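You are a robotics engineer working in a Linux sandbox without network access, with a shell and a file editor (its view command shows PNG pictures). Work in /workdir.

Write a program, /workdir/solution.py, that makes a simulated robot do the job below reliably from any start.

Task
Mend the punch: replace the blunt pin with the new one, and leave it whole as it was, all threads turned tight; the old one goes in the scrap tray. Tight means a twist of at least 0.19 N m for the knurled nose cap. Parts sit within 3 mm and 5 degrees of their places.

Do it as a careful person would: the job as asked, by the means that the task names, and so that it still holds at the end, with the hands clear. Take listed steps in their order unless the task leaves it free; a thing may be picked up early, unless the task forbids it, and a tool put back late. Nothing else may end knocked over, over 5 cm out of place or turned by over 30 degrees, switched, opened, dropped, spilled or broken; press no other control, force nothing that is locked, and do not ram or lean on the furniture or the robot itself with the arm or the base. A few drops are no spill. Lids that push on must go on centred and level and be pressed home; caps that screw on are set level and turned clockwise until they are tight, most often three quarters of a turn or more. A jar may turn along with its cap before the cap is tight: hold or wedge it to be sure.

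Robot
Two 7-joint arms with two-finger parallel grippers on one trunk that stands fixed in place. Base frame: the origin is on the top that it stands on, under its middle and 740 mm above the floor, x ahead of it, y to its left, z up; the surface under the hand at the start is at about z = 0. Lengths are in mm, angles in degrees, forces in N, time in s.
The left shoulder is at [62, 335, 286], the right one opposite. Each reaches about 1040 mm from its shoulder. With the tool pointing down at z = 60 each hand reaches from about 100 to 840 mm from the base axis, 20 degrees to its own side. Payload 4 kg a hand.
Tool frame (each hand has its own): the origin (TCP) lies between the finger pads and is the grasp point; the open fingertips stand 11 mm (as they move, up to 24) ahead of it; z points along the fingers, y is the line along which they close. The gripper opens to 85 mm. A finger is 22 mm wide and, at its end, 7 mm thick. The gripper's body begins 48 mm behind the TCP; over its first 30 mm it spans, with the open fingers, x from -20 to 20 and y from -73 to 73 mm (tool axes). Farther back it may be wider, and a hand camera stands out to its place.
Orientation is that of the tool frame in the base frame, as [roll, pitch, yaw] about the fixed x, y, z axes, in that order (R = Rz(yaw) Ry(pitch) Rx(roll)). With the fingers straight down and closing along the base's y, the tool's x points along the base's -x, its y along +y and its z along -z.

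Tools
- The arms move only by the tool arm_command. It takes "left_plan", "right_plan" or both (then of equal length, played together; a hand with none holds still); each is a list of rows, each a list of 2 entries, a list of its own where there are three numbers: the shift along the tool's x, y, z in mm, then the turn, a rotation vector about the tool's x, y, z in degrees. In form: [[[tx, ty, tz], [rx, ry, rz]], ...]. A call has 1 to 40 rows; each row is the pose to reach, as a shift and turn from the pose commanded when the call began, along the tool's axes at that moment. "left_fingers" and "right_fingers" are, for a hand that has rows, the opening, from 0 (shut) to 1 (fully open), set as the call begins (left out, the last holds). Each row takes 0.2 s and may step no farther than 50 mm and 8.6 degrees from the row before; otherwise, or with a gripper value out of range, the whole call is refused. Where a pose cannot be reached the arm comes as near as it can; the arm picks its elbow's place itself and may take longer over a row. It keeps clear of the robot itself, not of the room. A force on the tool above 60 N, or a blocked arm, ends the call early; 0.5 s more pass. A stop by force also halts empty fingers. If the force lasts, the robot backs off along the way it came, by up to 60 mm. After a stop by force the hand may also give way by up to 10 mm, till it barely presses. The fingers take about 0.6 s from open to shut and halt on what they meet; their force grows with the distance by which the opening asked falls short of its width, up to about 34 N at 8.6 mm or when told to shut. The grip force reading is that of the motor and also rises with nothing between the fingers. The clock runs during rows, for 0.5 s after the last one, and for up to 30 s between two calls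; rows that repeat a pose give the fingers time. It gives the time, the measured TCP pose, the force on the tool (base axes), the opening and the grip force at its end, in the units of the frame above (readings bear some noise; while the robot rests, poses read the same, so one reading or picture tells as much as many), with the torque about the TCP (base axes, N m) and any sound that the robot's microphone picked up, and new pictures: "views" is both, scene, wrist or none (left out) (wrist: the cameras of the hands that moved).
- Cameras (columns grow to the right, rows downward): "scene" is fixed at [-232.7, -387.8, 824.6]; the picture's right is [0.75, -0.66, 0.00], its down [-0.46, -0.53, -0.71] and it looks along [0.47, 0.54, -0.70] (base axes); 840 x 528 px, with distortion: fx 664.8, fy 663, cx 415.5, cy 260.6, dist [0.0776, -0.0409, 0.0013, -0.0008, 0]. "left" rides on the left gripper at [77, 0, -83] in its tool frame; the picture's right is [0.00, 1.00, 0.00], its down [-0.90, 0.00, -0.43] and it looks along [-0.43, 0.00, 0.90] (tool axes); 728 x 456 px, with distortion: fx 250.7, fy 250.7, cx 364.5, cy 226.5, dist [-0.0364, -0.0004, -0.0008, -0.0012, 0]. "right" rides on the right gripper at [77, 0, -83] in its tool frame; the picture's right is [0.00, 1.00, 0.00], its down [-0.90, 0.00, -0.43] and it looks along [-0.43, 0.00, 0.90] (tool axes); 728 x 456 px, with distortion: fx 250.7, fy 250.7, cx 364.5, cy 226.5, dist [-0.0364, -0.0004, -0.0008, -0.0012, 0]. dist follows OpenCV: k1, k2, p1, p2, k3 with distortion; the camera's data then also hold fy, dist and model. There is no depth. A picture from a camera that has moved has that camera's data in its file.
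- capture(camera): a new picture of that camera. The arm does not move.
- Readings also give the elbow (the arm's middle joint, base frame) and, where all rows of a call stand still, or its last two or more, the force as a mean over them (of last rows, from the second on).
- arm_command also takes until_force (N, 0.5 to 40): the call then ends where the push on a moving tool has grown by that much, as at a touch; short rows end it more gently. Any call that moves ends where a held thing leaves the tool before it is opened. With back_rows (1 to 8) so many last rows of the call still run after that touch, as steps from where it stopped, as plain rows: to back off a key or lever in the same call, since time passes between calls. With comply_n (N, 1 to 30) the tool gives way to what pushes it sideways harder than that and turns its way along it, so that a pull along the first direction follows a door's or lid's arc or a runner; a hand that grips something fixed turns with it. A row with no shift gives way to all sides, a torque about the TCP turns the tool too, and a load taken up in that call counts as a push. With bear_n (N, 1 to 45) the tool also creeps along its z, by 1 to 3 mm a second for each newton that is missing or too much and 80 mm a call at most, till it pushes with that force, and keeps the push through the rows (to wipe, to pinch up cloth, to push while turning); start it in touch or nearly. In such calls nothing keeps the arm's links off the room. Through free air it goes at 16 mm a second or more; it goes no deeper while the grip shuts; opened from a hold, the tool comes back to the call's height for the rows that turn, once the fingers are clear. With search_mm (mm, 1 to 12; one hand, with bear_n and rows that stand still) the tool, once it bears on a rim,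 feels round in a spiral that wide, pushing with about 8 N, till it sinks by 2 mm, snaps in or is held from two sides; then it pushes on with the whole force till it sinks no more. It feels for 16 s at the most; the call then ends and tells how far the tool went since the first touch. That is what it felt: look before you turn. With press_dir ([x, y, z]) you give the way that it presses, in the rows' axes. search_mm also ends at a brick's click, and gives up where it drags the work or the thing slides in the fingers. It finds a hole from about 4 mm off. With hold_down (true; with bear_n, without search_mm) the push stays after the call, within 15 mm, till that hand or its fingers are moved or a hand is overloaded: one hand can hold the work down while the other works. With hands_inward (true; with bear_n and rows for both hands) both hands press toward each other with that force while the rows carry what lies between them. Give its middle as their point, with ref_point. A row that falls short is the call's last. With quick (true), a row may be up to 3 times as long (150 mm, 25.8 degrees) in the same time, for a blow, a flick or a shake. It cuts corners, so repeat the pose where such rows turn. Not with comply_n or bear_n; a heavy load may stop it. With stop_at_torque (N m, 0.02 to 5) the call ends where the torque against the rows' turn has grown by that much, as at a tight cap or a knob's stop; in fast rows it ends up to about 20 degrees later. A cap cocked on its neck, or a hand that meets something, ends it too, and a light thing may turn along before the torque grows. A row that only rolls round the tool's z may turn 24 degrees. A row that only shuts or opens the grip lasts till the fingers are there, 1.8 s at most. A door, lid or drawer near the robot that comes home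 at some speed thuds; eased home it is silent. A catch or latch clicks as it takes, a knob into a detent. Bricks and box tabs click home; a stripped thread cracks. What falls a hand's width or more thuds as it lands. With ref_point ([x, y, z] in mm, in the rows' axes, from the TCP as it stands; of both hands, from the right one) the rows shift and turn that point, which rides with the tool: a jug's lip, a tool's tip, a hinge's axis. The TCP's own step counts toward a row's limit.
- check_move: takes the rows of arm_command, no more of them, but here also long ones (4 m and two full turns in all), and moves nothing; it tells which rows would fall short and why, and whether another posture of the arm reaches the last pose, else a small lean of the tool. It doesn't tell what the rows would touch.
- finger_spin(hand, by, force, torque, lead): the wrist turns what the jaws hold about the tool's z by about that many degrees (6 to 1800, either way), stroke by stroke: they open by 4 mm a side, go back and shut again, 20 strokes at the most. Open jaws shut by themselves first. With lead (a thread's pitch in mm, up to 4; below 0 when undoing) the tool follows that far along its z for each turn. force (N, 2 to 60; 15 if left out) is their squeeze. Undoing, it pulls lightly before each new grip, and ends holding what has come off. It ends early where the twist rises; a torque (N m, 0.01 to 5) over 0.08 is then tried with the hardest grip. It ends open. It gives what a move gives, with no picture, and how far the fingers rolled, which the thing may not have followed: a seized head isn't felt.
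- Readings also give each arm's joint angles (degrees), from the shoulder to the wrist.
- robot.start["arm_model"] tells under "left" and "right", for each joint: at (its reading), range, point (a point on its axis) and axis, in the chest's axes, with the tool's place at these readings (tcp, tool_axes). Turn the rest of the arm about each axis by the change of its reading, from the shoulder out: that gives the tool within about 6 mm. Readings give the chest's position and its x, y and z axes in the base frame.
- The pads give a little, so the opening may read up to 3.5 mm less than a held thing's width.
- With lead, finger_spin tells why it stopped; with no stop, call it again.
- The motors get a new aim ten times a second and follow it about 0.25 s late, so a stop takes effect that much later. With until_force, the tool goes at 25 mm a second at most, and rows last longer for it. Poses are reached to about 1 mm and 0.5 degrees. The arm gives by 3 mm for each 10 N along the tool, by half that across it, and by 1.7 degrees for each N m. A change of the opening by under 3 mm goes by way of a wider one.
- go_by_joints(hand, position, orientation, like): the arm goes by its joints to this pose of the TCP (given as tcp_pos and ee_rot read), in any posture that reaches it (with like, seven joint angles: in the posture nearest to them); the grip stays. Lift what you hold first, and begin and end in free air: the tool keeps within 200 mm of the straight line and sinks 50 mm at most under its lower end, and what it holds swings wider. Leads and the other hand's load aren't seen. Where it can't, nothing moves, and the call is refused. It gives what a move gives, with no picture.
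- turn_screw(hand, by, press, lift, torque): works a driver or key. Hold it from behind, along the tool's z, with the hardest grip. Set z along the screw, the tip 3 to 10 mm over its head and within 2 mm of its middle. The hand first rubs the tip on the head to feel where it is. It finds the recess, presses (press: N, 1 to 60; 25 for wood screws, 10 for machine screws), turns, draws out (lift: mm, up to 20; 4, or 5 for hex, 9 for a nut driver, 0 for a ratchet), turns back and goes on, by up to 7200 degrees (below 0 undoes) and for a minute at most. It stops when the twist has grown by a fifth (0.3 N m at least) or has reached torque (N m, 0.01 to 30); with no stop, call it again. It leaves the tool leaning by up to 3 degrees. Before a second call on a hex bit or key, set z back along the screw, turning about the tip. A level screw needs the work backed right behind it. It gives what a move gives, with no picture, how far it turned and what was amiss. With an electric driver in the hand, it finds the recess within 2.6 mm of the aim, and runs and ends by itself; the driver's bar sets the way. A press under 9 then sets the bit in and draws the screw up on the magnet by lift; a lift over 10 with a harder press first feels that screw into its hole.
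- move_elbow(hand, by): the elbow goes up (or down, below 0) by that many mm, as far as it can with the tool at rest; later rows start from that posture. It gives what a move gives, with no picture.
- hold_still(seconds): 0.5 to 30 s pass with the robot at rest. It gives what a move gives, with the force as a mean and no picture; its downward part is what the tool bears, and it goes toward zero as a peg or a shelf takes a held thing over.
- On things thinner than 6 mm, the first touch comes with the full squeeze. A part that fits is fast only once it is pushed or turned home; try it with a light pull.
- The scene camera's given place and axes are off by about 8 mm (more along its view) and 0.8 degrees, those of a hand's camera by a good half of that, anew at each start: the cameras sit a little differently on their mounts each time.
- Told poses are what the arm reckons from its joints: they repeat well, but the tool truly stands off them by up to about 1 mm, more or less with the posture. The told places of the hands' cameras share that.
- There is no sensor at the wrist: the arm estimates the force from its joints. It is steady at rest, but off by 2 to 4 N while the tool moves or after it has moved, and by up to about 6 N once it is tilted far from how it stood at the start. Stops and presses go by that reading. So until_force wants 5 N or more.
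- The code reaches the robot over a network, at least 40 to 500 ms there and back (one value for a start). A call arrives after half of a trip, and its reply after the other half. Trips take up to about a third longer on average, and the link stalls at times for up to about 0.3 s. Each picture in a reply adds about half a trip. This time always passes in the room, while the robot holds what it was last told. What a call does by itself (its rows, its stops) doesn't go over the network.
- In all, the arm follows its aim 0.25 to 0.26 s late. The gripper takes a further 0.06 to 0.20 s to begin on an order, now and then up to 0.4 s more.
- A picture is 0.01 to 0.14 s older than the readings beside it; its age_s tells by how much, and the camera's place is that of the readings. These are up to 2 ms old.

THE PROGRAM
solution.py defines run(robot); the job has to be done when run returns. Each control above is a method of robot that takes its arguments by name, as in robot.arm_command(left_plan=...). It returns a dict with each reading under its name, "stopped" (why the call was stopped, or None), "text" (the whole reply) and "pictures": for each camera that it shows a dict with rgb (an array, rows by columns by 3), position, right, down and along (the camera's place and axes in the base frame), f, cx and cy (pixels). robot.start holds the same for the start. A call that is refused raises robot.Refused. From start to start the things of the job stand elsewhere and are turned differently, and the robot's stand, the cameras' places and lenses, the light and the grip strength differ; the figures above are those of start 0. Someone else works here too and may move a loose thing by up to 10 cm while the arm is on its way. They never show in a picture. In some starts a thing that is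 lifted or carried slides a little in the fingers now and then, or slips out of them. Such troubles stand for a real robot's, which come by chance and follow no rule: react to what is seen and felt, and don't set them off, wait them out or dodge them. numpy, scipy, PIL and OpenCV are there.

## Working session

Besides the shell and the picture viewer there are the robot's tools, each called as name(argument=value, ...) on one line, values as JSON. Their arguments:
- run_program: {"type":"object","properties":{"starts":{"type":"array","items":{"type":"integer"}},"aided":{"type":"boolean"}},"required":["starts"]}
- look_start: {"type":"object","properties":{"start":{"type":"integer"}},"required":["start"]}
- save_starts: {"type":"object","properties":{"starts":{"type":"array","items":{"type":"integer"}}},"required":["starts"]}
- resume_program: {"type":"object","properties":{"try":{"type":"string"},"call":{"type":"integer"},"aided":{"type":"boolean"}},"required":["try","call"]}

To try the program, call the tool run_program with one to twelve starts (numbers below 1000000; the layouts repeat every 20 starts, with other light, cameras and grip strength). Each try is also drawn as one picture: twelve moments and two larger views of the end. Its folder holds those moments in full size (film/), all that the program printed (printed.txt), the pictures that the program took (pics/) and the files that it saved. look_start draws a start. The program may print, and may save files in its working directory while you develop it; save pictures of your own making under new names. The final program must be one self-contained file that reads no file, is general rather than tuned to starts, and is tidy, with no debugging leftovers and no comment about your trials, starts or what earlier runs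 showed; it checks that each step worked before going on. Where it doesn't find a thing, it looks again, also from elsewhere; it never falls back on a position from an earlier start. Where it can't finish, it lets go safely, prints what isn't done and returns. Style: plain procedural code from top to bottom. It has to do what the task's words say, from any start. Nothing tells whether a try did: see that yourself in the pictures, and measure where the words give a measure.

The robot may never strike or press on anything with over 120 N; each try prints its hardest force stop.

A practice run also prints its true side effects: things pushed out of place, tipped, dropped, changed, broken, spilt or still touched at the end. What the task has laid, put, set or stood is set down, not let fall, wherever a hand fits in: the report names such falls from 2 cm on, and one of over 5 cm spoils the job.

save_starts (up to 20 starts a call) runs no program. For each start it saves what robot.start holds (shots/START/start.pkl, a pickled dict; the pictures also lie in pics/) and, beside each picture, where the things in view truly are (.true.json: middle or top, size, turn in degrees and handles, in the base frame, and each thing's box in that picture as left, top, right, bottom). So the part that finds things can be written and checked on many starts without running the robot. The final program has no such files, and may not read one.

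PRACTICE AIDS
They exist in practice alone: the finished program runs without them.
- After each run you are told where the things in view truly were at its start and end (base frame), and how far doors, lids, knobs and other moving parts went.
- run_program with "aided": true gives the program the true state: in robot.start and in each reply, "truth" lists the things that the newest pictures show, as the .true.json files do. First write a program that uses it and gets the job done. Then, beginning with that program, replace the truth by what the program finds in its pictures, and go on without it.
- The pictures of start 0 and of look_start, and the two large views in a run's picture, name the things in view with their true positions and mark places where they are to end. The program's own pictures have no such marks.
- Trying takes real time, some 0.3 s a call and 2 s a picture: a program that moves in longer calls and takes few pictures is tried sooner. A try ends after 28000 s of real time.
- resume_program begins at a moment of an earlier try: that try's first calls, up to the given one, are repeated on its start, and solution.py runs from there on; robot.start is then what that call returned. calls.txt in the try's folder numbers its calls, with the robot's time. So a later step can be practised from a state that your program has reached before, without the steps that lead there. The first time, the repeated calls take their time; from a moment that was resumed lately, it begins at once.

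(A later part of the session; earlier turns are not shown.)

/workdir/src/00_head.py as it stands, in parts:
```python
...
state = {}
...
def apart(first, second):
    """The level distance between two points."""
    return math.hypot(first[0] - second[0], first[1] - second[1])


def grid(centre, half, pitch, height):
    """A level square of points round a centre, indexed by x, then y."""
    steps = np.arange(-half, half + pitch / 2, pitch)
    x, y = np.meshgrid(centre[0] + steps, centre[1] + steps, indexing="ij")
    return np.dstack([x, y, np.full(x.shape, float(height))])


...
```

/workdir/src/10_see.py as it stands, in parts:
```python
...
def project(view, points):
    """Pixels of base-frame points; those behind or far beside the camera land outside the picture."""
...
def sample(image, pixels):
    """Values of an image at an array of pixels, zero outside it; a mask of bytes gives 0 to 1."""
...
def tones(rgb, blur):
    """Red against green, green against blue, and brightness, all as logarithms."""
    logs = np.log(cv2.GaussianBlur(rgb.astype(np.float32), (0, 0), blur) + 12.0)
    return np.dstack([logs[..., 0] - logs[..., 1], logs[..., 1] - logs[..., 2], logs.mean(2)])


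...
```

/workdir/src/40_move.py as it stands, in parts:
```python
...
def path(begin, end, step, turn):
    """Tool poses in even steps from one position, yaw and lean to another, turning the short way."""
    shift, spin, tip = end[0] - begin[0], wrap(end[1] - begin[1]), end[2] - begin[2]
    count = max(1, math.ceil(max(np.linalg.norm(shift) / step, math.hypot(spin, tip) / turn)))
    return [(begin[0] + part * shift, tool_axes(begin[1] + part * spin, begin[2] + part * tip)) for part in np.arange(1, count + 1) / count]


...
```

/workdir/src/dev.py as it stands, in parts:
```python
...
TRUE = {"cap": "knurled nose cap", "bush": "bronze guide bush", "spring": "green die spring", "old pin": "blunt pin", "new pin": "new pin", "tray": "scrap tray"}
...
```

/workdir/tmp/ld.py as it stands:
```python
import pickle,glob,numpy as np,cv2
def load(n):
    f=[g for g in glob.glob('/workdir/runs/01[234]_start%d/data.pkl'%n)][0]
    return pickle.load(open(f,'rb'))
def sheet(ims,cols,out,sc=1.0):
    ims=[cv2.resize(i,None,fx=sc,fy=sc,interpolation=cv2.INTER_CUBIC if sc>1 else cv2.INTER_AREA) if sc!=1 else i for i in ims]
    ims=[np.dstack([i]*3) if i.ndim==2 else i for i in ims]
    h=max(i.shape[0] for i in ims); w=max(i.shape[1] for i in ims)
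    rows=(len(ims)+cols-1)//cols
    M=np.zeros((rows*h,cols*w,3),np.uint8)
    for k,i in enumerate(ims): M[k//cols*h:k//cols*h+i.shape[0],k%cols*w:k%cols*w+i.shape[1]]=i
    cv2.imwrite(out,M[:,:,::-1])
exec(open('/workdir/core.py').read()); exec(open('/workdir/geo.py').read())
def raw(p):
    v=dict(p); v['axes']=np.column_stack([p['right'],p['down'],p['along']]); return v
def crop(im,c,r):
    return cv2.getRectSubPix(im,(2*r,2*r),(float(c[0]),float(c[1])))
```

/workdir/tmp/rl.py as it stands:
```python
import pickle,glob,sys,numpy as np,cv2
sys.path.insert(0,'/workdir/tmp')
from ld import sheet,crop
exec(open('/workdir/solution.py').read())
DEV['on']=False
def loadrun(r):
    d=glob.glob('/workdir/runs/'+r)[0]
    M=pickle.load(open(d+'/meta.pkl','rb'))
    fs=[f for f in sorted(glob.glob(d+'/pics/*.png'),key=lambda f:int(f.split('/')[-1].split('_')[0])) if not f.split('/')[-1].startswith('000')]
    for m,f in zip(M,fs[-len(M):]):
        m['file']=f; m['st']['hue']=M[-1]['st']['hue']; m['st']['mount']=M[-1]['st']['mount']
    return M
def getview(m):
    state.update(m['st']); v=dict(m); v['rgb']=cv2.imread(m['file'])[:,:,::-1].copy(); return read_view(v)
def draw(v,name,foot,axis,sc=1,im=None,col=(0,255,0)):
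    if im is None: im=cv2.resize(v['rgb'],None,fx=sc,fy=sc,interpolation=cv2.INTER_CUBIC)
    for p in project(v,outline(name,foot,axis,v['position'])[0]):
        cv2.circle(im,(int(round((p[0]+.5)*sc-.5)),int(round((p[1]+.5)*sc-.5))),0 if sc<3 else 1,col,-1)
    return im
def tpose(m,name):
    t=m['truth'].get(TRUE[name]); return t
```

View /workdir/tmp/a.png

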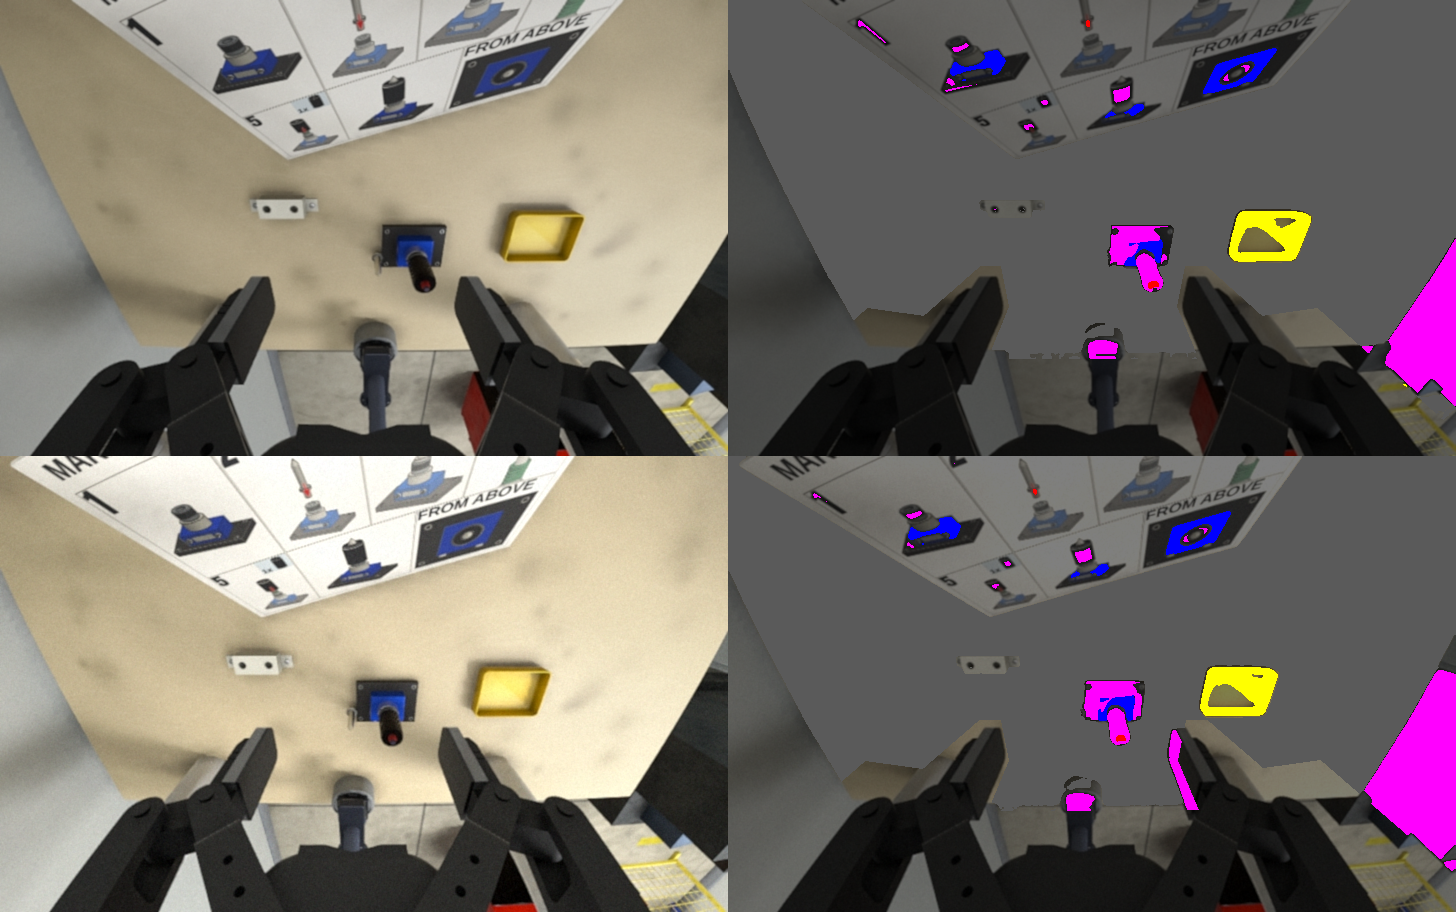

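```bash
cd /workdir && cat > tmp/t4.py <<'EOF'
exec(open('/workdir/tmp/rl.py').read())
import os
def tone_of(v):
    tone=tones(v['rgb'],1.2); tone[...,:2]-=state['hue'][v['hand']]
    lt=(np.abs(tone[...,0])<.07)&(tone[...,1]>-.08)&(tone[...,1]<.14)&(v['free']>0)
    tone[...,2]-=np.percentile(tone[lt,2],60); return tone
for d in sorted(glob.glob('/workdir/runs/019_*')+glob.glob('/workdir/runs/02[01]_*')):
    if not os.path.exists(d+'/meta.pkl'): continue
    M=loadrun(d.split('/')[-1]); S={'tray':[],'blue':[],'bush':[],'spring':[],'cap':[],'table':[]}
    for i,m in enumerate(M[:60]):
        if i>15 and i%2: continue
        v=getview(m); t=tone_of(v); T=m['truth']
        def add(k,pts):
            px=project(v,pts); ok=sample(v['free'],px)>.99
            S[k]+=list(sample(t,px)[ok])
        if i<10 and 'scrap tray' in T: add('tray',grid(T['scrap tray']['centre'],30,10,4).reshape(-1,3))
        if i<10 and 'knurled nose cap' in T:
            c=np.array(T['knurled nose cap']['centre']); add('blue',np.array([[c[0]+a,c[1]+b,41] for a in(-22,22) for b in (-22,22)],float)); add('table',grid((c[0]+130,c[1]),40,20,0).reshape(-1,3))
        for k in ('bush','spring','cap'):
            tt=T.get(TRUE[k])
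            if i>15 and tt and tt['centre'][2]<30 and tt['centre'][2]>0 and apart(tt['centre'],v['position'])<220:
                c=np.array(tt['centre'],float); e=(v['position']-c); e/=np.linalg.norm(e); a=np.cross(e,[.3,.5,.1]); a/=np.linalg.norm(a); b=np.cross(e,a)
                r=7 if k!='cap' else 12
                add(k,np.array([c+r*(math.cos(q)*a+math.sin(q)*b) for q in np.arange(8)*.785]))
    f=lambda k,j,qs: '/'.join('%.2f'%x for x in np.percentile(np.array(S[k])[:,j],qs)) if S[k] else '-'
    print(d[-7:],'tray y',f('tray',1,[10,50]),'blue y',f('blue',1,[50]),'tab y',f('table',1,[95]),'| bush r',f('bush',0,[20,50]),'y',f('bush',1,[20,50]),'l',f('bush',2,[10,90]),'| spr r',f('spring',0,[50,75]),'| cap l',f('cap',2,[50,85]))
EOF
python tmp/t4.py
```

```text
start20 tray y 0.60/0.80 blue y -0.80 tab y 0.02 | bush r 0.09/0.13 y 0.32/0.40 l -1.21/-0.29 | spr r -0.66/-0.60 | cap l -1.70/-1.52
start21 tray y 0.39/0.46 blue y -0.90 tab y 0.01 | bush r - y - l - | spr r - | cap l -
start22 tray y 0.48/0.61 blue y -0.81 tab y 0.00 | bush r 0.05/0.13 y 0.25/0.38 l -1.40/-0.01 | spr r -0.54/-0.39 | cap l -1.60/-1.26
start24 tray y 0.77/0.95 blue y -0.91 tab y 0.02 | bush r 0.06/0.10 y 0.26/0.34 l -1.16/-0.16 | spr r -0.73/-0.66 | cap l -1.70/-1.39
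start25 tray y 0.69/0.87 blue y -0.90 tab y 0.02 | bush r 0.06/0.11 y 0.26/0.29 l -1.55/0.04 | spr r -0.67/-0.55 | cap l -1.60/-0.95
start26 tray y 0.60/0.81 blue y -0.77 tab y 0.01 | bush r - y - l - | spr r - | cap l -
start27 tray y 0.79/0.96 blue y -0.92 tab y 0.02 | bush r 0.07/0.08 y 0.28/0.28 l -0.83/0.09 | spr r -0.55/-0.49 | cap l -1.77/-1.30
start28 tray y 0.73/0.92 blue y -0.85 tab y 0.01 | bush r 0.06/0.07 y 0.27/0.29 l -0.50/-0.11 | spr r -0.82/-0.81 | cap l -1.84/-1.36
start29 tray y 0.42/0.59 blue y -0.72 tab y 0.00 | bush r 0.07/0.10 y 0.28/0.35 l -1.14/-0.17 | spr r -0.74/-0.61 | cap l -1.67/-1.07
start30 tray y 0.70/0.90 blue y -0.89 tab y 0.01 | bush r 0.06/0.07 y 0.24/0.29 l -1.02/-0.03 | spr r - | cap l -1.90/-1.68
start21 tray y 0.40/0.47 blue y -0.76 tab y 0.01 | bush r 0.07/0.09 y 0.26/0.30 l -0.92/-0.15 | spr r -0.63/-0.57 | cap l -1.67/-1.25
start26 tray y 0.60/0.82 blue y -0.76 tab y 0.01 | bush r 0.07/0.08 y 0.29/0.34 l -1.15/-0.19 | spr r -0.78/-0.70 | cap l -2.06/-1.58
start33 tray y 0.52/0.66 blue y -0.83 tab y 0.01 | bush r - y - l - | spr r -0.69/-0.48 | cap l -1.82/-1.56
start31 tray y 0.54/0.61 blue y -0.80 tab y 0.01 | bush r 0.07/0.08 y 0.26/0.30 l -0.97/-0.23 | spr r -0.68/-0.61 | cap l -1.77/-1.39
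start32 tray y 0.40/0.58 blue y -0.90 tab y 0.01 | bush r 0.08/0.10 y 0.28/0.35 l -1.06/-0.21 | spr r -0.63/-0.55 | cap l -2.02/-1.74
start34 tray y 0.42/0.62 blue y -0.88 tab y 0.01 | bush r 0.06/0.09 y 0.24/0.31 l -1.01/-0.06 | spr r -0.69/-0.59 | cap l -1.74/-1.40
start35 tray y 0.40/0.58 blue y -0.75 tab y 0.00 | bush r - y - l - | spr r -0.75/-0.65 | cap l -1.75/-1.16
start36 tray y 0.52/0.74 blue y -0.85 tab y 0.02 | bush r 0.07/0.09 y 0.26/0.30 l -0.95/-0.25 | spr r -0.69/-0.56 | cap l -1.59/-1.18
start37 tray y 0.30/0.48 blue y -0.59 tab y 0.01 | bush r - y - l - | spr r - | cap l -
start38 tray y 0.53/0.68 blue y -0.88 tab y 0.01 | bush r 0.05/0.07 y 0.24/0.29 l -0.81/-0.07 | spr r -0.76/-0.70 | cap l -2.04/-1.65
start39 tray y 0.34/0.47 blue y -0.77 tab y 0.00 | bush r 0.07/0.09 y 0.29/0.33 l -1.08/-0.11 | spr r -0.73/-0.61 | cap l -1.75/-1.05
```

```bash
cd /workdir && f(){ awk -F/ -v a=$2 -v b=$3 '$1>=a && $1<=b' runs/021_start$1/log.txt | grep -v '  pic\|true pose' | sed 's/ j \[[^]]*\]//; s/Tz [-0-9.]* //; s/; the commanded.*//; s/^\([0-9]*\)\/[0-9]*/\1/' | cut -c1-175; }; echo 32; f 32 386 418; echo 36; f 36 678 715; echo 38;  f 38 513 560
```

```text
32
386   mv r [234.3 -226.7 178.0] [-62 0] e [-0.60 0.41 0.20] F [0.70 0.80 0.20] g 85.3  
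386 SEARCH old pin [225.0 -209.0 0.00] (32 33 34) ((226.0 -203.0 13.0) 95 17.0)
386 ===== fit the new pin
386 approach right 46.7 [85.4 -20.0 44.2] 0.00 -25.0
391   mv r [119.8 -20.0 118.0] [0 -25] e [-0.76 -0.50 -0.28] F [-1.30 -0.60 2.50] g 85.3  
393   elbow 68.5 (232.9 -209.0 650.0) (36.6 30.5 -29.4 119.0 -11.3 45.8 -55.0)
395   mv r [119.4 -20.2 117.8] [0 -25] e [-0.18 -0.05 0.66] F [-1.70 0.00 2.10] g 27.6 {'right_fingers': 0.32941176470588235} 
395 confirm new pin 0.89 [80.5 -20.6 40.0] [0.00 0.00 1.00] shift [-1.50 -0.60 0.00] TRUE [82.0, -20.0, 40.0] tilt 0 yaw 161.0
395   still new pin 0.87 TRUE [82.0, -20.0, 40.0] tilt 0 yaw 161.0
396   mv r [118.4 -20.6 118.3] [0 -25] e [-0.11 -0.30 1.31] F [-2.00 0.50 2.00] g 27.6  
401   mv r [83.9 -20.6 44.2] [0 -25] e [-0.37 0.20 0.28] F [-0.50 -0.20 1.50] g 27.6 {'until_force': 7.0} 
401 confirm new pin 0.64 [77.0 -20.6 40.0] [0.00 0.00 1.00] shift [-3.5 0.00 0.00] TRUE [82.0, -20.0, 40.0] tilt 0 yaw 161.0
403   mv r [83.9 -20.6 44.2] [0 -25] e [-0.37 0.10 0.28] F [-0.50 0.00 1.20] g 20.9 {'right_fingers': 0.0} 
405   mv r [83.9 -20.6 44.2] [0 -25] e [-0.37 0.10 0.28] F [-0.60 0.00 1.40] g 27.6 {'right_fingers': 0.32941176470588235} 
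407   mv r [118.3 -20.6 118.0] [0 -25] e [0.34 0.00 0.62] F [-0.80 1.40 1.50] g 27.6  
409   mv r [118.3 -20.6 118.0] [0 -25] e [0.24 0.00 0.32] F [-0.80 1.20 1.60] g 85.3 {'right_fingers': 1.0} 
409 route ([59.2 -29.8 178.0] 207.3 0.00) short: row 12, 13 (row 12: the arm would meet the robot's body; short by 0.0 mm and 12.0
409 route ([59.2 -29.8 215.0] 207.3 0.00) short: row 12, 13 (row 12: the arm would meet the robot's body; short by 0.0 mm and 12.0
409 route ([59.2 -29.8 270.0] 207.3 0.00) short: row 12, 13 (row 12: the arm would meet the robot's body; short by 0.0 mm and 12.0
409 route ([57.2 -23.1 340.0] 187.3 0.00) short: row 11, 12, 13, 14 (row 11: the arm would meet the robot's body; short by 0.0 mm 
409 route ([57.2 -23.1 270.0] 187.3 0.00) short: row 12, 13, 14, 15 (row 12: the arm would meet the robot's body; short by 1.0 mm 
409 route ([59.2 -29.8 340.0] 207.3 0.00) short: row 11, 12 (row 11: the arm would meet the robot's body; short by 1.0 mm and 12.0
409 approach right 118.6 [57.5 -16.2 340.0] 167.3 0.00
414   mv r [87.9 -18.4 229.0] [84 -12] e [0.32 -0.30 0.81] F [0.20 -0.10 1.30] g 85.3  
417   mv r [57.5 -16.2 340.0] [167 0] e [-0.39 -0.31 -0.10] F [-0.80 -0.40 0.40] g 85.3  
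417 approach right 72.5 [84.7 -2.15 178.0] 67.3 0.00
36
678   mv r [221.4 201.0 178.0] [-25 0] e [0.14 0.20 0.10] F [-0.50 0.80 0.70] g 84.8  
678 SEARCH spring [203.2 209.3 0.00] (83 84 85) ((204.0 217.0 10.0) 90 -180.0)
678 approach right 159.4 [204.0 217.0 26.8] 90.0 0.00
681   mv r [212.7 209.1 146.5] [33 0] e [0.18 -0.65 0.51] F [1.90 1.60 1.70] g 84.8  
683   mv r [204.0 217.0 114.9] [90 0] e [0.30 0.70 -0.53] F [1.30 0.90 0.00] g 84.8  
685   mv r [204.2 217.3 114.7] [90 0] e [0.05 0.25 -0.36] F [1.70 0.90 0.10] g 37.2 {'right_fingers': 0.43529411764705883} 
685 confirm spring 0.72 [204.6 218.2 10.0] [-0.02 -1.00 0.00] shift [0.79 1.20 0.00] TRUE [204.0, 217.0, 10.0] tilt 90 yaw -180.0
685   still bush 1.14 TRUE [339.0, 221.0, 8.0] tilt 0 yaw -85.0
685   still spring 0.72 TRUE [204.0, 217.0, 10.0] tilt 90 yaw -180.0
686   mv r [204.6 218.2 114.7] [89 0] e [-0.50 -0.50 -0.46] F [2.60 1.00 -0.70] g 37.2  
691   mv r [204.6 218.2 26.8] [89 0] e [-0.30 -0.10 0.60] F [1.60 -1.20 1.40] g 37.2 {'until_force': 7.0} 
691 confirm spring 0.83 [205.4 220.2 10.0] [-0.02 -1.00 0.00] shift [0.80 2.00 0.00] TRUE [204.0, 217.0, 10.0] tilt 90 yaw -180.0
693   mv r [204.6 218.2 26.8] [89 0] e [-0.40 -0.10 0.40] F [1.60 -0.70 1.30] g 20.4 {'right_fingers': 0.0} 
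694   mv r [204.6 218.2 34.8] [89 0] e [-0.10 0.10 -0.00] F [1.60 -1.20 0.00] g 20.4  
696   mv r [204.6 218.2 119.9] [89 0] e [0.00 0.20 0.38] F [-0.90 -0.10 -0.50] g 20.4  
696 approach right -11.7 [204.0 218.2 27.9] 90.0 -0.10
697   mv r [204.0 218.2 119.9] [90 0] e [0.03 0.81 -0.22] F [-1.20 0.30 0.60] g 20.4  
697   still bush 1.15 TRUE [339.0, 221.0, 8.0] tilt 0 yaw -85.0
702   mv r [204.0 218.2 39.9] [90 0] e [-0.97 -0.09 0.20] F [0.30 0.10 1.40] g 20.4 {'until_force': 7.0} 
705   mv r [204.0 218.2 19.9] [90 0] e [0.13 -0.19 7.2] F [0.50 0.70 1.70] g 20.4 {'until_force': 6} (stopped in row 11 (right hand): the force on the tool changed by as much 
708   mv r [204.1 218.0 27.1] [90 0] e [0.00 0.10 0.00] F [1.30 1.10 0.90] g 37.2 {'right_fingers': 0.43529411764705883} 
709   mv r [203.8 218.2 115.0] [90 0] e [0.71 0.05 0.46] F [-0.30 0.80 -0.10] g 37.2  
709 confirm spring 0.74 [203.9 219.1 10.5] [0.04 1.00 0.00] shift [-0.68 -0.99 0.00] TRUE [203.0, 217.0, 10.0] tilt 90 yaw 180.0
709 approach right 156.1 [203.9 219.1 27.3] 87.8 0.00
711   mv r [203.9 219.1 114.9] [88 0] e [0.23 0.29 -0.45] F [-1.80 1.20 1.50] g 37.2  
712   mv r [204.0 219.3 114.7] [88 0] e [0.02 0.24 -0.12] F [-2.00 0.70 1.50] g 37.2 {'right_fingers': 0.43529411764705883} 
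712 confirm spring 0.73 [203.3 217.0 10.5] [0.00 1.00 0.00] shift [-0.22 -2.11 0.00] TRUE [203.0, 217.0, 10.0] tilt 90 yaw 180.0
712   still bush 1.13 TRUE [339.0, 221.0, 8.0] tilt 0 yaw -85.0
712   still spring 0.73 TRUE [203.0, 217.0, 10.0] tilt 90 yaw 180.0
713   mv r [203.3 217.0 114.7] [90 0] e [0.23 0.39 -0.22] F [0.00 -0.40 1.40] g 37.2  
38
513   mv r [318.1 138.6 178.0] [-36 0] e [-0.72 0.70 -0.20] F [0.10 -1.30 1.20] g 85.2  
513 SEARCH new pin [302.0 150.4 0.00] (43 44 45) ((355.0 145.0 9.0) 95 62.0)
513 route ([363.0 144.4 115.5] 176.0 0.00) short: row 10, 11, 12, 13, 14 (row 10: joint 7 at its end (1 is at the shoulder); short 
513 route ([352.0 145.2 115.5] 176.0 0.00) short: row 10, 11, 12, 13, 14 (row 10: joint 6, 7 at its end (1 is at the shoulder); sho
513 route ([333.7 146.5 117.6] 176.0 -15.0) short: row 10, 11, 12, 13, 14 (row 10: the arm would meet the robot's body; short by 1.0
513 approach right 185.5 [353.8 145.1 27.9] -4.0 25.0
518   mv r [311.9 148.0 118.0] [-4 25] e [0.47 -0.41 -0.28] F [-1.10 -0.80 -0.70] g 85.2  
520   mv r [312.2 147.8 117.8] [-4 25] e [0.03 0.09 -0.14] F [-1.10 -0.40 -0.60] g 28.8 {'right_fingers': 0.32941176470588235} 
520 confirm new pin 0.57 [354.7 145.0 9.0] [0.99 -0.05 -0.09] shift [-0.34 -0.69 0.00] TRUE [355.0, 145.0, 9.0] tilt 95 yaw 62.0
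520   still new pin 0.56 TRUE [355.0, 145.0, 9.0] tilt 95 yaw 62.0
521   mv r [311.7 147.3 117.7] [-3 25] e [-0.24 -0.55 -0.15] F [-0.70 -1.00 -1.40] g 28.8  
527   mv r [353.5 145.1 27.9] [-3 25] e [0.85 -0.16 0.33] F [1.30 -1.70 -0.70] g 28.8 {'until_force': 7.0} 
527 confirm new pin 0.86 [355.4 145.0 9.0] [0.99 -0.07 -0.09] shift [0.74 0.69 0.00] TRUE [355.0, 145.0, 9.0] tilt 95 yaw 62.0
529   mv r [353.5 145.1 27.9] [-3 25] e [0.65 0.04 0.83] F [0.50 -1.50 -0.70] g 11.7 {'right_fingers': 0.0} 
530   mv r [353.5 145.1 35.9] [-3 25] e [0.25 0.24 0.23] F [-1.90 -4.1 -1.10] g 11.7  
532   mv r [314.3 147.1 120.1] [-3 25] e [-0.62 0.38 0.08] F [0.20 -2.40 -0.10] g 11.7  
532 approach right 21.0 [339.9 150.0 29.5] 0.00 30.2
534   mv r [339.9 150.0 121.5] [0 30] e [-0.47 0.07 0.66] F [-2.20 -3.2 -0.30] g 11.7  
540   mv r [339.9 150.0 41.5] [0 30] e [0.53 -0.03 -0.04] F [-2.20 -0.90 1.20] g 11.7 {'until_force': 7.0} 
543   mv r [339.9 150.0 21.5] [0 30] e [0.33 -0.03 7.8] F [-2.50 -3.0 0.40] g 11.7 {'until_force': 6} (stopped in row 10 (right hand): the force on the tool changed by as much
546   mv r [340.2 150.0 29.3] [0 30] e [0.10 0.00 0.00] F [-1.90 -2.80 1.00] g 27.9 {'right_fingers': 0.32941176470588235} 
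548   mv r [289.0 149.8 117.9] [0 30] e [-0.24 0.28 0.48] F [-0.70 -1.40 -0.60] g 27.9  
548 confirm new pin 0.50 [343.5 153.3 8.7] [0.99 -0.05 -0.10] shift [0.74 5.4 0.00] TRUE [344.0, 151.0, 9.0] tilt 95 yaw 66.0
548 approach right 166.3 [351.5 153.0 25.5] 177.4 0.00
550   mv r [289.0 149.8 118.0] [0 25] e [-0.54 0.48 0.02] F [-0.70 -1.40 1.90] g 27.9  
554   mv r [320.3 151.4 118.0] [89 13] e [0.05 -0.49 0.32] F [-0.40 -1.70 1.20] g 27.9  
557   mv r [351.5 153.0 118.0] [177 0] e [-0.37 -0.16 -0.08] F [-1.10 -2.10 0.90] g 27.9  
559   elbow 57.7 (277.1 -115.1 575.0) (45.9 47.0 -24.7 75.6 20.3 61.7 103.8)
560   mv r [351.5 153.0 115.5] [177 0] e [0.13 0.54 0.06] F [-1.40 -1.50 1.20] g 27.9  
```

```bash
cd /workdir && cat tmp/dev.json && wc -l src/*.py && cat src/00_head.py src/10_see.py
```

```text
{"oracle": true, "drop": 0.75, "drops each": 2, "skip tighten": true, "go on": true}
  105 src/00_head.py
  221 src/10_see.py
  121 src/20_parts.py
  135 src/30_room.py
  193 src/40_move.py
  160 src/50_look.py
  445 src/60_job.py
   98 src/dev.py
 1478 total
"""Mend the marking punch: strip it, scrap the blunt pin, and build it up again round the new pin.

Lengths are in mm and angles in degrees, in the base frame unless said otherwise. A hand's
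orientation is a yaw (the side that its camera is on) and a lean (the fingers tip toward that side).
"""
import functools
import itertools
import math

import cv2
import numpy as np
from scipy import ndimage, optimize
from scipy.spatial.transform import Rotation

HANDS = ("left", "right")
SIDE = {"left": 1.0, "right": -1.0}
SHOULDER = {"left": np.array([62.0, 335.0, 286.0]), "right": np.array([62.0, -335.0, 286.0])}
UP = np.array([0.0, 0.0, 1.0])
CAMERA = np.array([77.0, 0.0, -83.0])
UPPER_ARM, FOREARM, WRIST_LENGTH = 421.0, 314.0, 310.0

MAP_CENTRE, MAP_HALF, MAP_PITCH = (440.0, 0.0), 560.0, 4.0
MAP_LEVELS = (0, 15, 30, 45, 65, 85, 110, 140, 170, 200, 235, 270, 300)

THREAD_PITCH, THREAD_LENGTH, STROKE = 1.5, 6.0, 160.0
TIGHT_TWIST = 0.3
SAFE_HEIGHT = 92.0
YAWS = np.arange(-180.0, 180.0, 15.0)
LEANS = (0.0, -15.0, 15.0, -25.0, 25.0, -35.0, 35.0, 45.0, 55.0)

# Each part is a solid of revolution, measured along its axis from its foot.
#   profile, rims: (station, radius) of its outline and of its visible circles
#   mark, droop: the station that it rests on when it lies, and its slope then
#   grips, bite: the stations where it may be gripped, the best first, and how far the fingertips pass them
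#   width, opening: the finger gap on it and round it
#   seat: the height of its foot when it is set on the punch
PIN = dict(rims=[(19, 10.5), (23, 10.5)], radius=10.5, mark=21.0, droop=5.5, bite=16.0, width=12.0, opening=28.0, seat=57.0, colour=None)
PIN_TAIL = [(0, 6), (19, 6), (19.01, 10.5), (23, 10.5), (23.01, 6)]
PARTS = {
    "old pin": dict(PIN, profile=PIN_TAIL + [(74, 6), (79, 3.5)], length=79.0, grips=(62.0, 46.0, 36.0)),
    "new pin": dict(PIN, profile=PIN_TAIL + [(68, 6), (80, 0.8)], length=80.0, grips=(48.0, 37.0, 58.0)),
    "spring": dict(profile=[(0, 10.5), (22, 10.5)], rims=[(0, 10.5), (22, 10.5)], length=22.0, radius=10.5, mark=11.0, droop=0.0,
                   grips=(11.0,), bite=7.0, width=21.0, opening=37.0, seat=80.0, colour="green"),
    "bush": dict(profile=[(0, 11), (16, 11)], rims=[(0, 11), (16, 11), (16, 7.5)], length=16.0, radius=11.0, mark=8.0, droop=0.0,
                 grips=(8.0,), bite=5.5, width=22.0, opening=38.0, seat=102.0, colour="bronze"),
    "cap": dict(profile=[(0, 18), (55, 18), (58, 16)], rims=[(0, 18), (58, 16)], length=58.0, radius=18.0, mark=29.0, droop=0.0,
                grips=(35.0, 22.0, 45.0), bite=15.0, width=36.0, opening=52.0, seat=71.0, colour="black"),
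}

state = {}


class Stuck(Exception):
    """A step can't be done."""


class Dropped(Exception):
    """The held part has left the fingers."""


# ---------------------------------------------------------------- geometry

def heading(angle):
    return np.array([math.cos(math.radians(angle)), math.sin(math.radians(angle)), 0.0])


def bearing(vector):
    return math.degrees(math.atan2(vector[1], vector[0]))


def wrap(angle):
    return (angle + 180.0) % 360.0 - 180.0


def at(point, height):
    return np.array([point[0], point[1], height], float)


def apart(first, second):
    """The level distance between two points."""
    return math.hypot(first[0] - second[0], first[1] - second[1])


def grid(centre, half, pitch, height):
    """A level square of points round a centre, indexed by x, then y."""
    steps = np.arange(-half, half + pitch / 2, pitch)
    x, y = np.meshgrid(centre[0] + steps, centre[1] + steps, indexing="ij")
    return np.dstack([x, y, np.full(x.shape, float(height))])


def tool_axes(yaw, lean):
    sin, cos = math.sin(math.radians(lean)), math.cos(math.radians(lean))
    return np.column_stack([cos * heading(yaw) + sin * UP, heading(yaw - 90.0), sin * heading(yaw) - cos * UP])


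def yaw_and_lean(axes):
    yaw = wrap(bearing(axes[:, 1]) + 90.0)
    return yaw, math.degrees(math.atan2(axes[:, 2] @ heading(yaw), -axes[2, 2]))


def fingertip(gap):
    """How far the fingertips stand ahead of the TCP at a finger gap."""
    return 24.0 - 13.0 * (gap / 85.0) ** 3


# ---------------------------------------------------------------- pictures

def project(view, points):
    """Pixels of base-frame points; those behind or far beside the camera land outside the picture."""
    local = (np.asarray(points, float) - view["position"]) @ view["axes"]
    depth = np.maximum(local[..., 2], 1e-3)
    x, y = local[..., 0] / depth, local[..., 1] / depth
    k1, k2, p1, p2 = view["dist"][:4]
    square = np.minimum(x * x + y * y, 4.5)
    radial = 1.0 + square * (k1 + k2 * square)
    x, y = np.clip(x, -3.0, 3.0), np.clip(y, -3.0, 3.0)
    column = x * radial + 2 * p1 * x * y + p2 * (square + 2 * x * x)
    row = y * radial + 2 * p2 * x * y + p1 * (square + 2 * y * y)
    pixels = np.stack([view["f"] * column + view["cx"], view["fy"] * row + view["cy"]], -1)
    return np.where(local[..., 2:] > 5.0, pixels, -1000.0)


def sample(image, pixels):
    """Values of an image at an array of pixels, zero outside it; a mask of bytes gives 0 to 1."""
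    flat = pixels.reshape(-1, 2).astype(np.float32)
    padded = np.zeros((-(-len(flat) // 1024) * 1024, 2), np.float32)
    padded[:len(flat)] = flat
    values = cv2.remap(image, padded.reshape(-1, 1024, 2), None, cv2.INTER_LINEAR)
    values = values.reshape((-1,) + image.shape[2:])[:len(flat)].reshape(pixels.shape[:-1] + image.shape[2:])
    return values / np.float32(255.0) if image.dtype == np.uint8 else values


def new_view(hand, picture, gap):
    """A hand camera's picture with its told pose and the tool's pose and opening at that moment."""
    view = {key: picture[key] for key in ("rgb", "f", "fy", "cx", "cy", "dist")}
    told = np.column_stack([picture["right"], picture["down"], picture["along"]])
    view.update(hand=hand, told=(np.array(picture["position"], float), told), tool=measured(hand), gap=gap)
    return view


def mounted(view, error):
    """The view with its camera shifted and turned on its mount by six values."""
    position, axes = view["told"]
    return dict(view, position=position + axes @ error[:3], axes=axes @ Rotation.from_rotvec(error[3:6], degrees=True).as_matrix())


def tones(rgb, blur):
    """Red against green, green against blue, and brightness, all as logarithms."""
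    logs = np.log(cv2.GaussianBlur(rgb.astype(np.float32), (0, 0), blur) + 12.0)
    return np.dstack([logs[..., 0] - logs[..., 1], logs[..., 1] - logs[..., 2], logs.mean(2)])


def table_hue(views):
    """The commonest bright hue in front of the robot, as one camera sees it."""
    values = np.concatenate([sample(tones(view["rgb"], 1.5), project(mounted(view, np.zeros(6)), grid((330, 0), 250, 8, 0))).reshape(-1, 3) for view in views])
    hues = values[values[:, 2] > np.percentile(values[:, 2], 90) - 0.6, :2]
    hue = np.median(hues, 0)
    for _ in range(4):
        hue = hues[np.linalg.norm(hues - hue, axis=1) < 0.05].mean(0)
    return hue


def gripper_mask(view):
    """The pixels that the hand's own gripper leaves free."""
    half = view["gap"] / 2.0
    tip = fingertip(view["gap"])
    pad = [(x, y, z) for x in (-12.0, 12.0) for y, z in ((half - 0.5, tip + 1.5), (half + 9.0, tip + 1.5), (half - 0.5, tip - 40.0), (half + 17.0, tip - 30.0))]
    links = [(x, y, z) for x in (-20.0, 20.0) for y, z in ((half + 2.0, tip - 38.0), (half + 30.0, tip - 34.0), (8.0, -70.0), (75.0, -70.0))]
    body = [(x, y, -48.0) for x in (-40.0, 30.0) for y in (-38.0, 38.0)]
    free = np.full(view["rgb"].shape[:2], 255, np.uint8)
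    origin, axes = view["tool"]
    for points in (pad, links, body):
        for side in (-1.0, 1.0):
            pixels = project(view, origin + (np.array(points) * [1.0, side, 1.0]) @ axes.T)
            cv2.fillConvexPoly(free, cv2.convexHull(np.round(pixels).astype(np.int32)), 0)
    return free


def oddness(tone):
    """How much each pixel differs from the ground around it, from 0 to 255."""
    scale = np.float32([150.0, 150.0, 50.0])
    ground = (cv2.medianBlur(np.clip(128.0 + tone * scale, 0, 255).astype(np.uint8), 31) - np.float32(128.0)) / scale
    return np.minimum(255.0 * np.linalg.norm((tone - ground) / np.float32([0.15, 0.15, 0.5]), axis=2), 255.0).astype(np.uint8)


def edge_field(tone):
    """Each pixel's edge direction as a doubled angle, scaled against the contrast around it."""
    weighted = tone * np.float32([2.0, 2.0, 1.0])
    across, along = (cv2.Sobel(weighted, cv2.CV_32F, *order, scale=0.125) for order in ((1, 0), (0, 1)))
    energy = (across ** 2 + along ** 2).sum(2)
    floor = 4.0 * np.percentile(energy, 25) + 0.012 ** 2
    scale = np.sqrt((energy + floor) * (cv2.GaussianBlur(energy, (0, 0), 2.5) + floor))
    return np.dstack([(across ** 2 - along ** 2).sum(2), 2.0 * (across * along).sum(2)]) / scale[..., None]


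def read_view(view):
    """The view with its corrected pose, colour masks and edges."""
    view = mounted(view, state["mount"].get(view["hand"], np.zeros(6)))
    free = gripper_mask(view)
    tone = tones(view["rgb"], 1.2)
    tone[..., :2] -= state["hue"][view["hand"]]
    like_table = (np.abs(tone[..., 0]) < 0.07) & (tone[..., 1] > -0.08) & (tone[..., 1] < 0.14) & (free > 0)
    tone[..., 2] -= np.percentile(tone[like_table, 2], 60) if like_table.any() else 5.0
    red, yellow, light = cv2.split(tone)
    masks = {"table": like_table & (light > -0.8),
             "blue": yellow < -0.5,
             "red": (red > 0.4) & (yellow < 0.25) & (light > -1.7),
             "black": (light < -1.05) & (yellow < 0.4),
             "yellow": (yellow > 0.4) & (red > -0.1) & (light > -1.7),
             "green": (red < -0.3) & (yellow > -0.15),
             "bronze": (yellow > 0.17) & (red > 0.0) & (light > -1.3)}
    view.update({name: mask * free for name, mask in masks.items()})
    view.update(free=free, odd=oddness(tone) & free, edges=edge_field(tones(view["rgb"], 0.8)) * (free > 0)[..., None])
    return view


def share(views, name, points, spread=0):
    """For each point, the share of the views that see it in which it falls on a mask."""
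    hits, seen = 0.0, 0.0
    for view in views:
        pixels = project(view, points)
        mask = cv2.dilate(view[name], np.ones((spread, spread))) if spread else view[name]
        hits, seen = hits + sample(mask & view["free"], pixels), seen + sample(view["free"], pixels)
    return hits / np.maximum(seen, min(2.0, len(views)))


# ---------------------------------------------------------------- the punch and the cameras' mounts

def find_punch(views):
    """Where a red tip stands over a black cap over a blue block, or None."""
    def layer(name, height, spread=0):
        return share(views, name, grid(MAP_CENTRE, MAP_HALF, MAP_PITCH, height), spread)
    blue = ndimage.uniform_filter(layer("blue", 30.0), 15)
    score = ndimage.gaussian_filter(blue * layer("black", 100.0) * layer("red", 129.0, 7), 1.0)
    best = np.unravel_index(score.argmax(), score.shape)
    return grid(MAP_CENTRE, MAP_HALF, MAP_PITCH, 0.0)[best] if score[best] > 0.15 else None


def screw_places(centre, turn):
    return np.array([at(centre, 12.7) + i * 51.0 * heading(turn) + j * 36.0 * heading(turn + 90.0) for i in (-1, 1) for j in (-1, 1)])


def find_screws(views, centre, slack):
    """The plate's turn, and (view number, screw number, pixel) for each of its screws that shows."""
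    plane = grid(centre, 95.0, 0.5, 12.7)
    ring = np.exp(-((np.hypot(*np.mgrid[-13:14, -13:14]) * 0.5 - 3.3) / 1.5) ** 2).astype(np.float32)
    matches = []
    for view in views:
        level = sample(cv2.cvtColor(view["rgb"], cv2.COLOR_RGB2GRAY).astype(np.float32), project(view, plane))
        matches.append(cv2.matchTemplate(np.pad(level, 13, mode="edge"), ring, cv2.TM_CCOEFF_NORMED))
    wide = [cv2.GaussianBlur(cv2.dilate(np.maximum(match, 0.0) ** 3, np.ones((slack, slack))), (0, 0), 2.0) for match in matches]

    def cells(turn):
        return np.round((screw_places(centre, turn) - plane[0, 0])[:, :2] / 0.5).astype(int)

    def votes(image, turn):
        return sum(image[i - 44:i + 45, j - 44:j + 45] for i, j in cells(turn))

    turn = max(np.arange(0.0, 180.0, 1.5), key=lambda angle: sum(votes(image, angle).max() for image in wide))
    sightings = []
    for number, (view, match, image) in enumerate(zip(views, matches, wide)):
        shift = np.array(ndimage.maximum_position(votes(image, turn))) - 44
        for screw, corner in enumerate(cells(turn) + shift - slack):
            i, j = corner + ndimage.maximum_position(match[corner[0]:corner[0] + 2 * slack + 1, corner[1]:corner[1] + 2 * slack + 1])
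            if match[i, j] > 0.62:
                middle = np.array(ndimage.center_of_mass(np.maximum(match[i - 3:i + 4, j - 3:j + 4] - match[i, j] + 0.2, 0.0))) - 3.0
                sightings.append((number, screw, project(view, plane[i, j] + 0.5 * at(middle, 0.0))))
    return turn, sightings


def fit_mount(views, centre):
    """The camera's error on its mount and the punch's axis and turn, from the plate's screws, or None."""
    error = np.zeros(6)
    for slack in (13, 7):
        turn, sightings = find_screws([mounted(view, error) for view in views], centre, slack)
        if len(sightings) < 12:
            return None

        def misfit(values):
            moved, places = [mounted(view, values) for view in views], screw_places(values[6:8], values[8])
            misses = [project(moved[number], places[screw]) - pixel for number, screw, pixel in sightings]
            return np.concatenate(misses + [values[:3] * 0.02, values[3:6] * 0.2])

        fit = optimize.least_squares(misfit, np.r_[error, centre[:2], turn], loss="cauchy", f_scale=0.6, x_scale="jac")
        error, centre, turn = fit.x[:6], at(fit.x[6:8], 0.0), fit.x[8]
    return (error, centre, turn) if np.percentile(np.abs(fit.fun), 80) < 0.8 else None


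# ---------------------------------------------------------------- the tray and the room

def find_tray(views, near, half):
    """The middle of the yellow tray and the direction of its long side, or None."""
    plane = grid(near, half + 102.0, 3.0, 0.0)
    yellow, other = 0.0, 0.0
    for view in views:
        foot, rim = project(view, plane), project(view, plane + 27.0 * UP)
        rest = view["free"] & ~view["black"] & ~view["yellow"]
        yellow += np.minimum(sample(view["yellow"], foot), sample(view["yellow"], rim))
        other += np.maximum(sample(rest, foot), sample(rest, rim))
    evidence, known = (yellow - other) / np.maximum(yellow + other, 1.0), np.minimum(yellow + other, 1.0)
    offsets = grid((0.0, 0.0), 102.0, 3.0, 0.0)
    best = (0.0, None, None)
    for turn in np.arange(0.0, 180.0, 3.0):
        outside = np.maximum(np.abs(offsets @ heading(turn)) - 65.0, np.abs(offsets @ heading(turn + 90.0)) - 50.0)
        template = np.where(outside < 14.0, np.clip(-outside / 2.0, -1.0, 1.0), 0.0).astype(np.float32)
        weight = np.maximum(cv2.matchTemplate(known, np.abs(template), cv2.TM_CCORR), 0.3 * np.abs(template).sum())
        score = cv2.matchTemplate(evidence, template, cv2.TM_CCORR) / weight
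        best = max(best, (score.max(), at(plane[34:, 34:][ndimage.maximum_position(score)], 0.0), turn), key=lambda entry: entry[0])
    note('tray', best)  # dev
    return best[1:] if best[0] > 0.5 else None


def height_map(views):
    """For each cell of the table, the lowest height at which some view looks through to bare table."""
    masks = [cv2.erode(cv2.morphologyEx(view["table"], cv2.MORPH_CLOSE, np.ones((3, 3))), np.ones((3, 3))) for view in views]
    heights = np.full(grid(MAP_CENTRE, MAP_HALF, MAP_PITCH, 0.0).shape[:2], 300.0)
    for height in MAP_LEVELS[:-1]:
        closed = heights == 300.0
        points = grid(MAP_CENTRE, MAP_HALF, MAP_PITCH, height)[closed]
        pixels = [project(view, points) for view in views]
        through = sum(sample(mask, place) for mask, place in zip(masks, pixels))
        seen = sum(sample(view["free"], place) for view, place in zip(views, pixels))
        heights[closed] = np.where(through > np.clip(0.4 * seen, 0.9, 2.5), height, 300.0)
    return ndimage.grey_closing(heights, 5)
```

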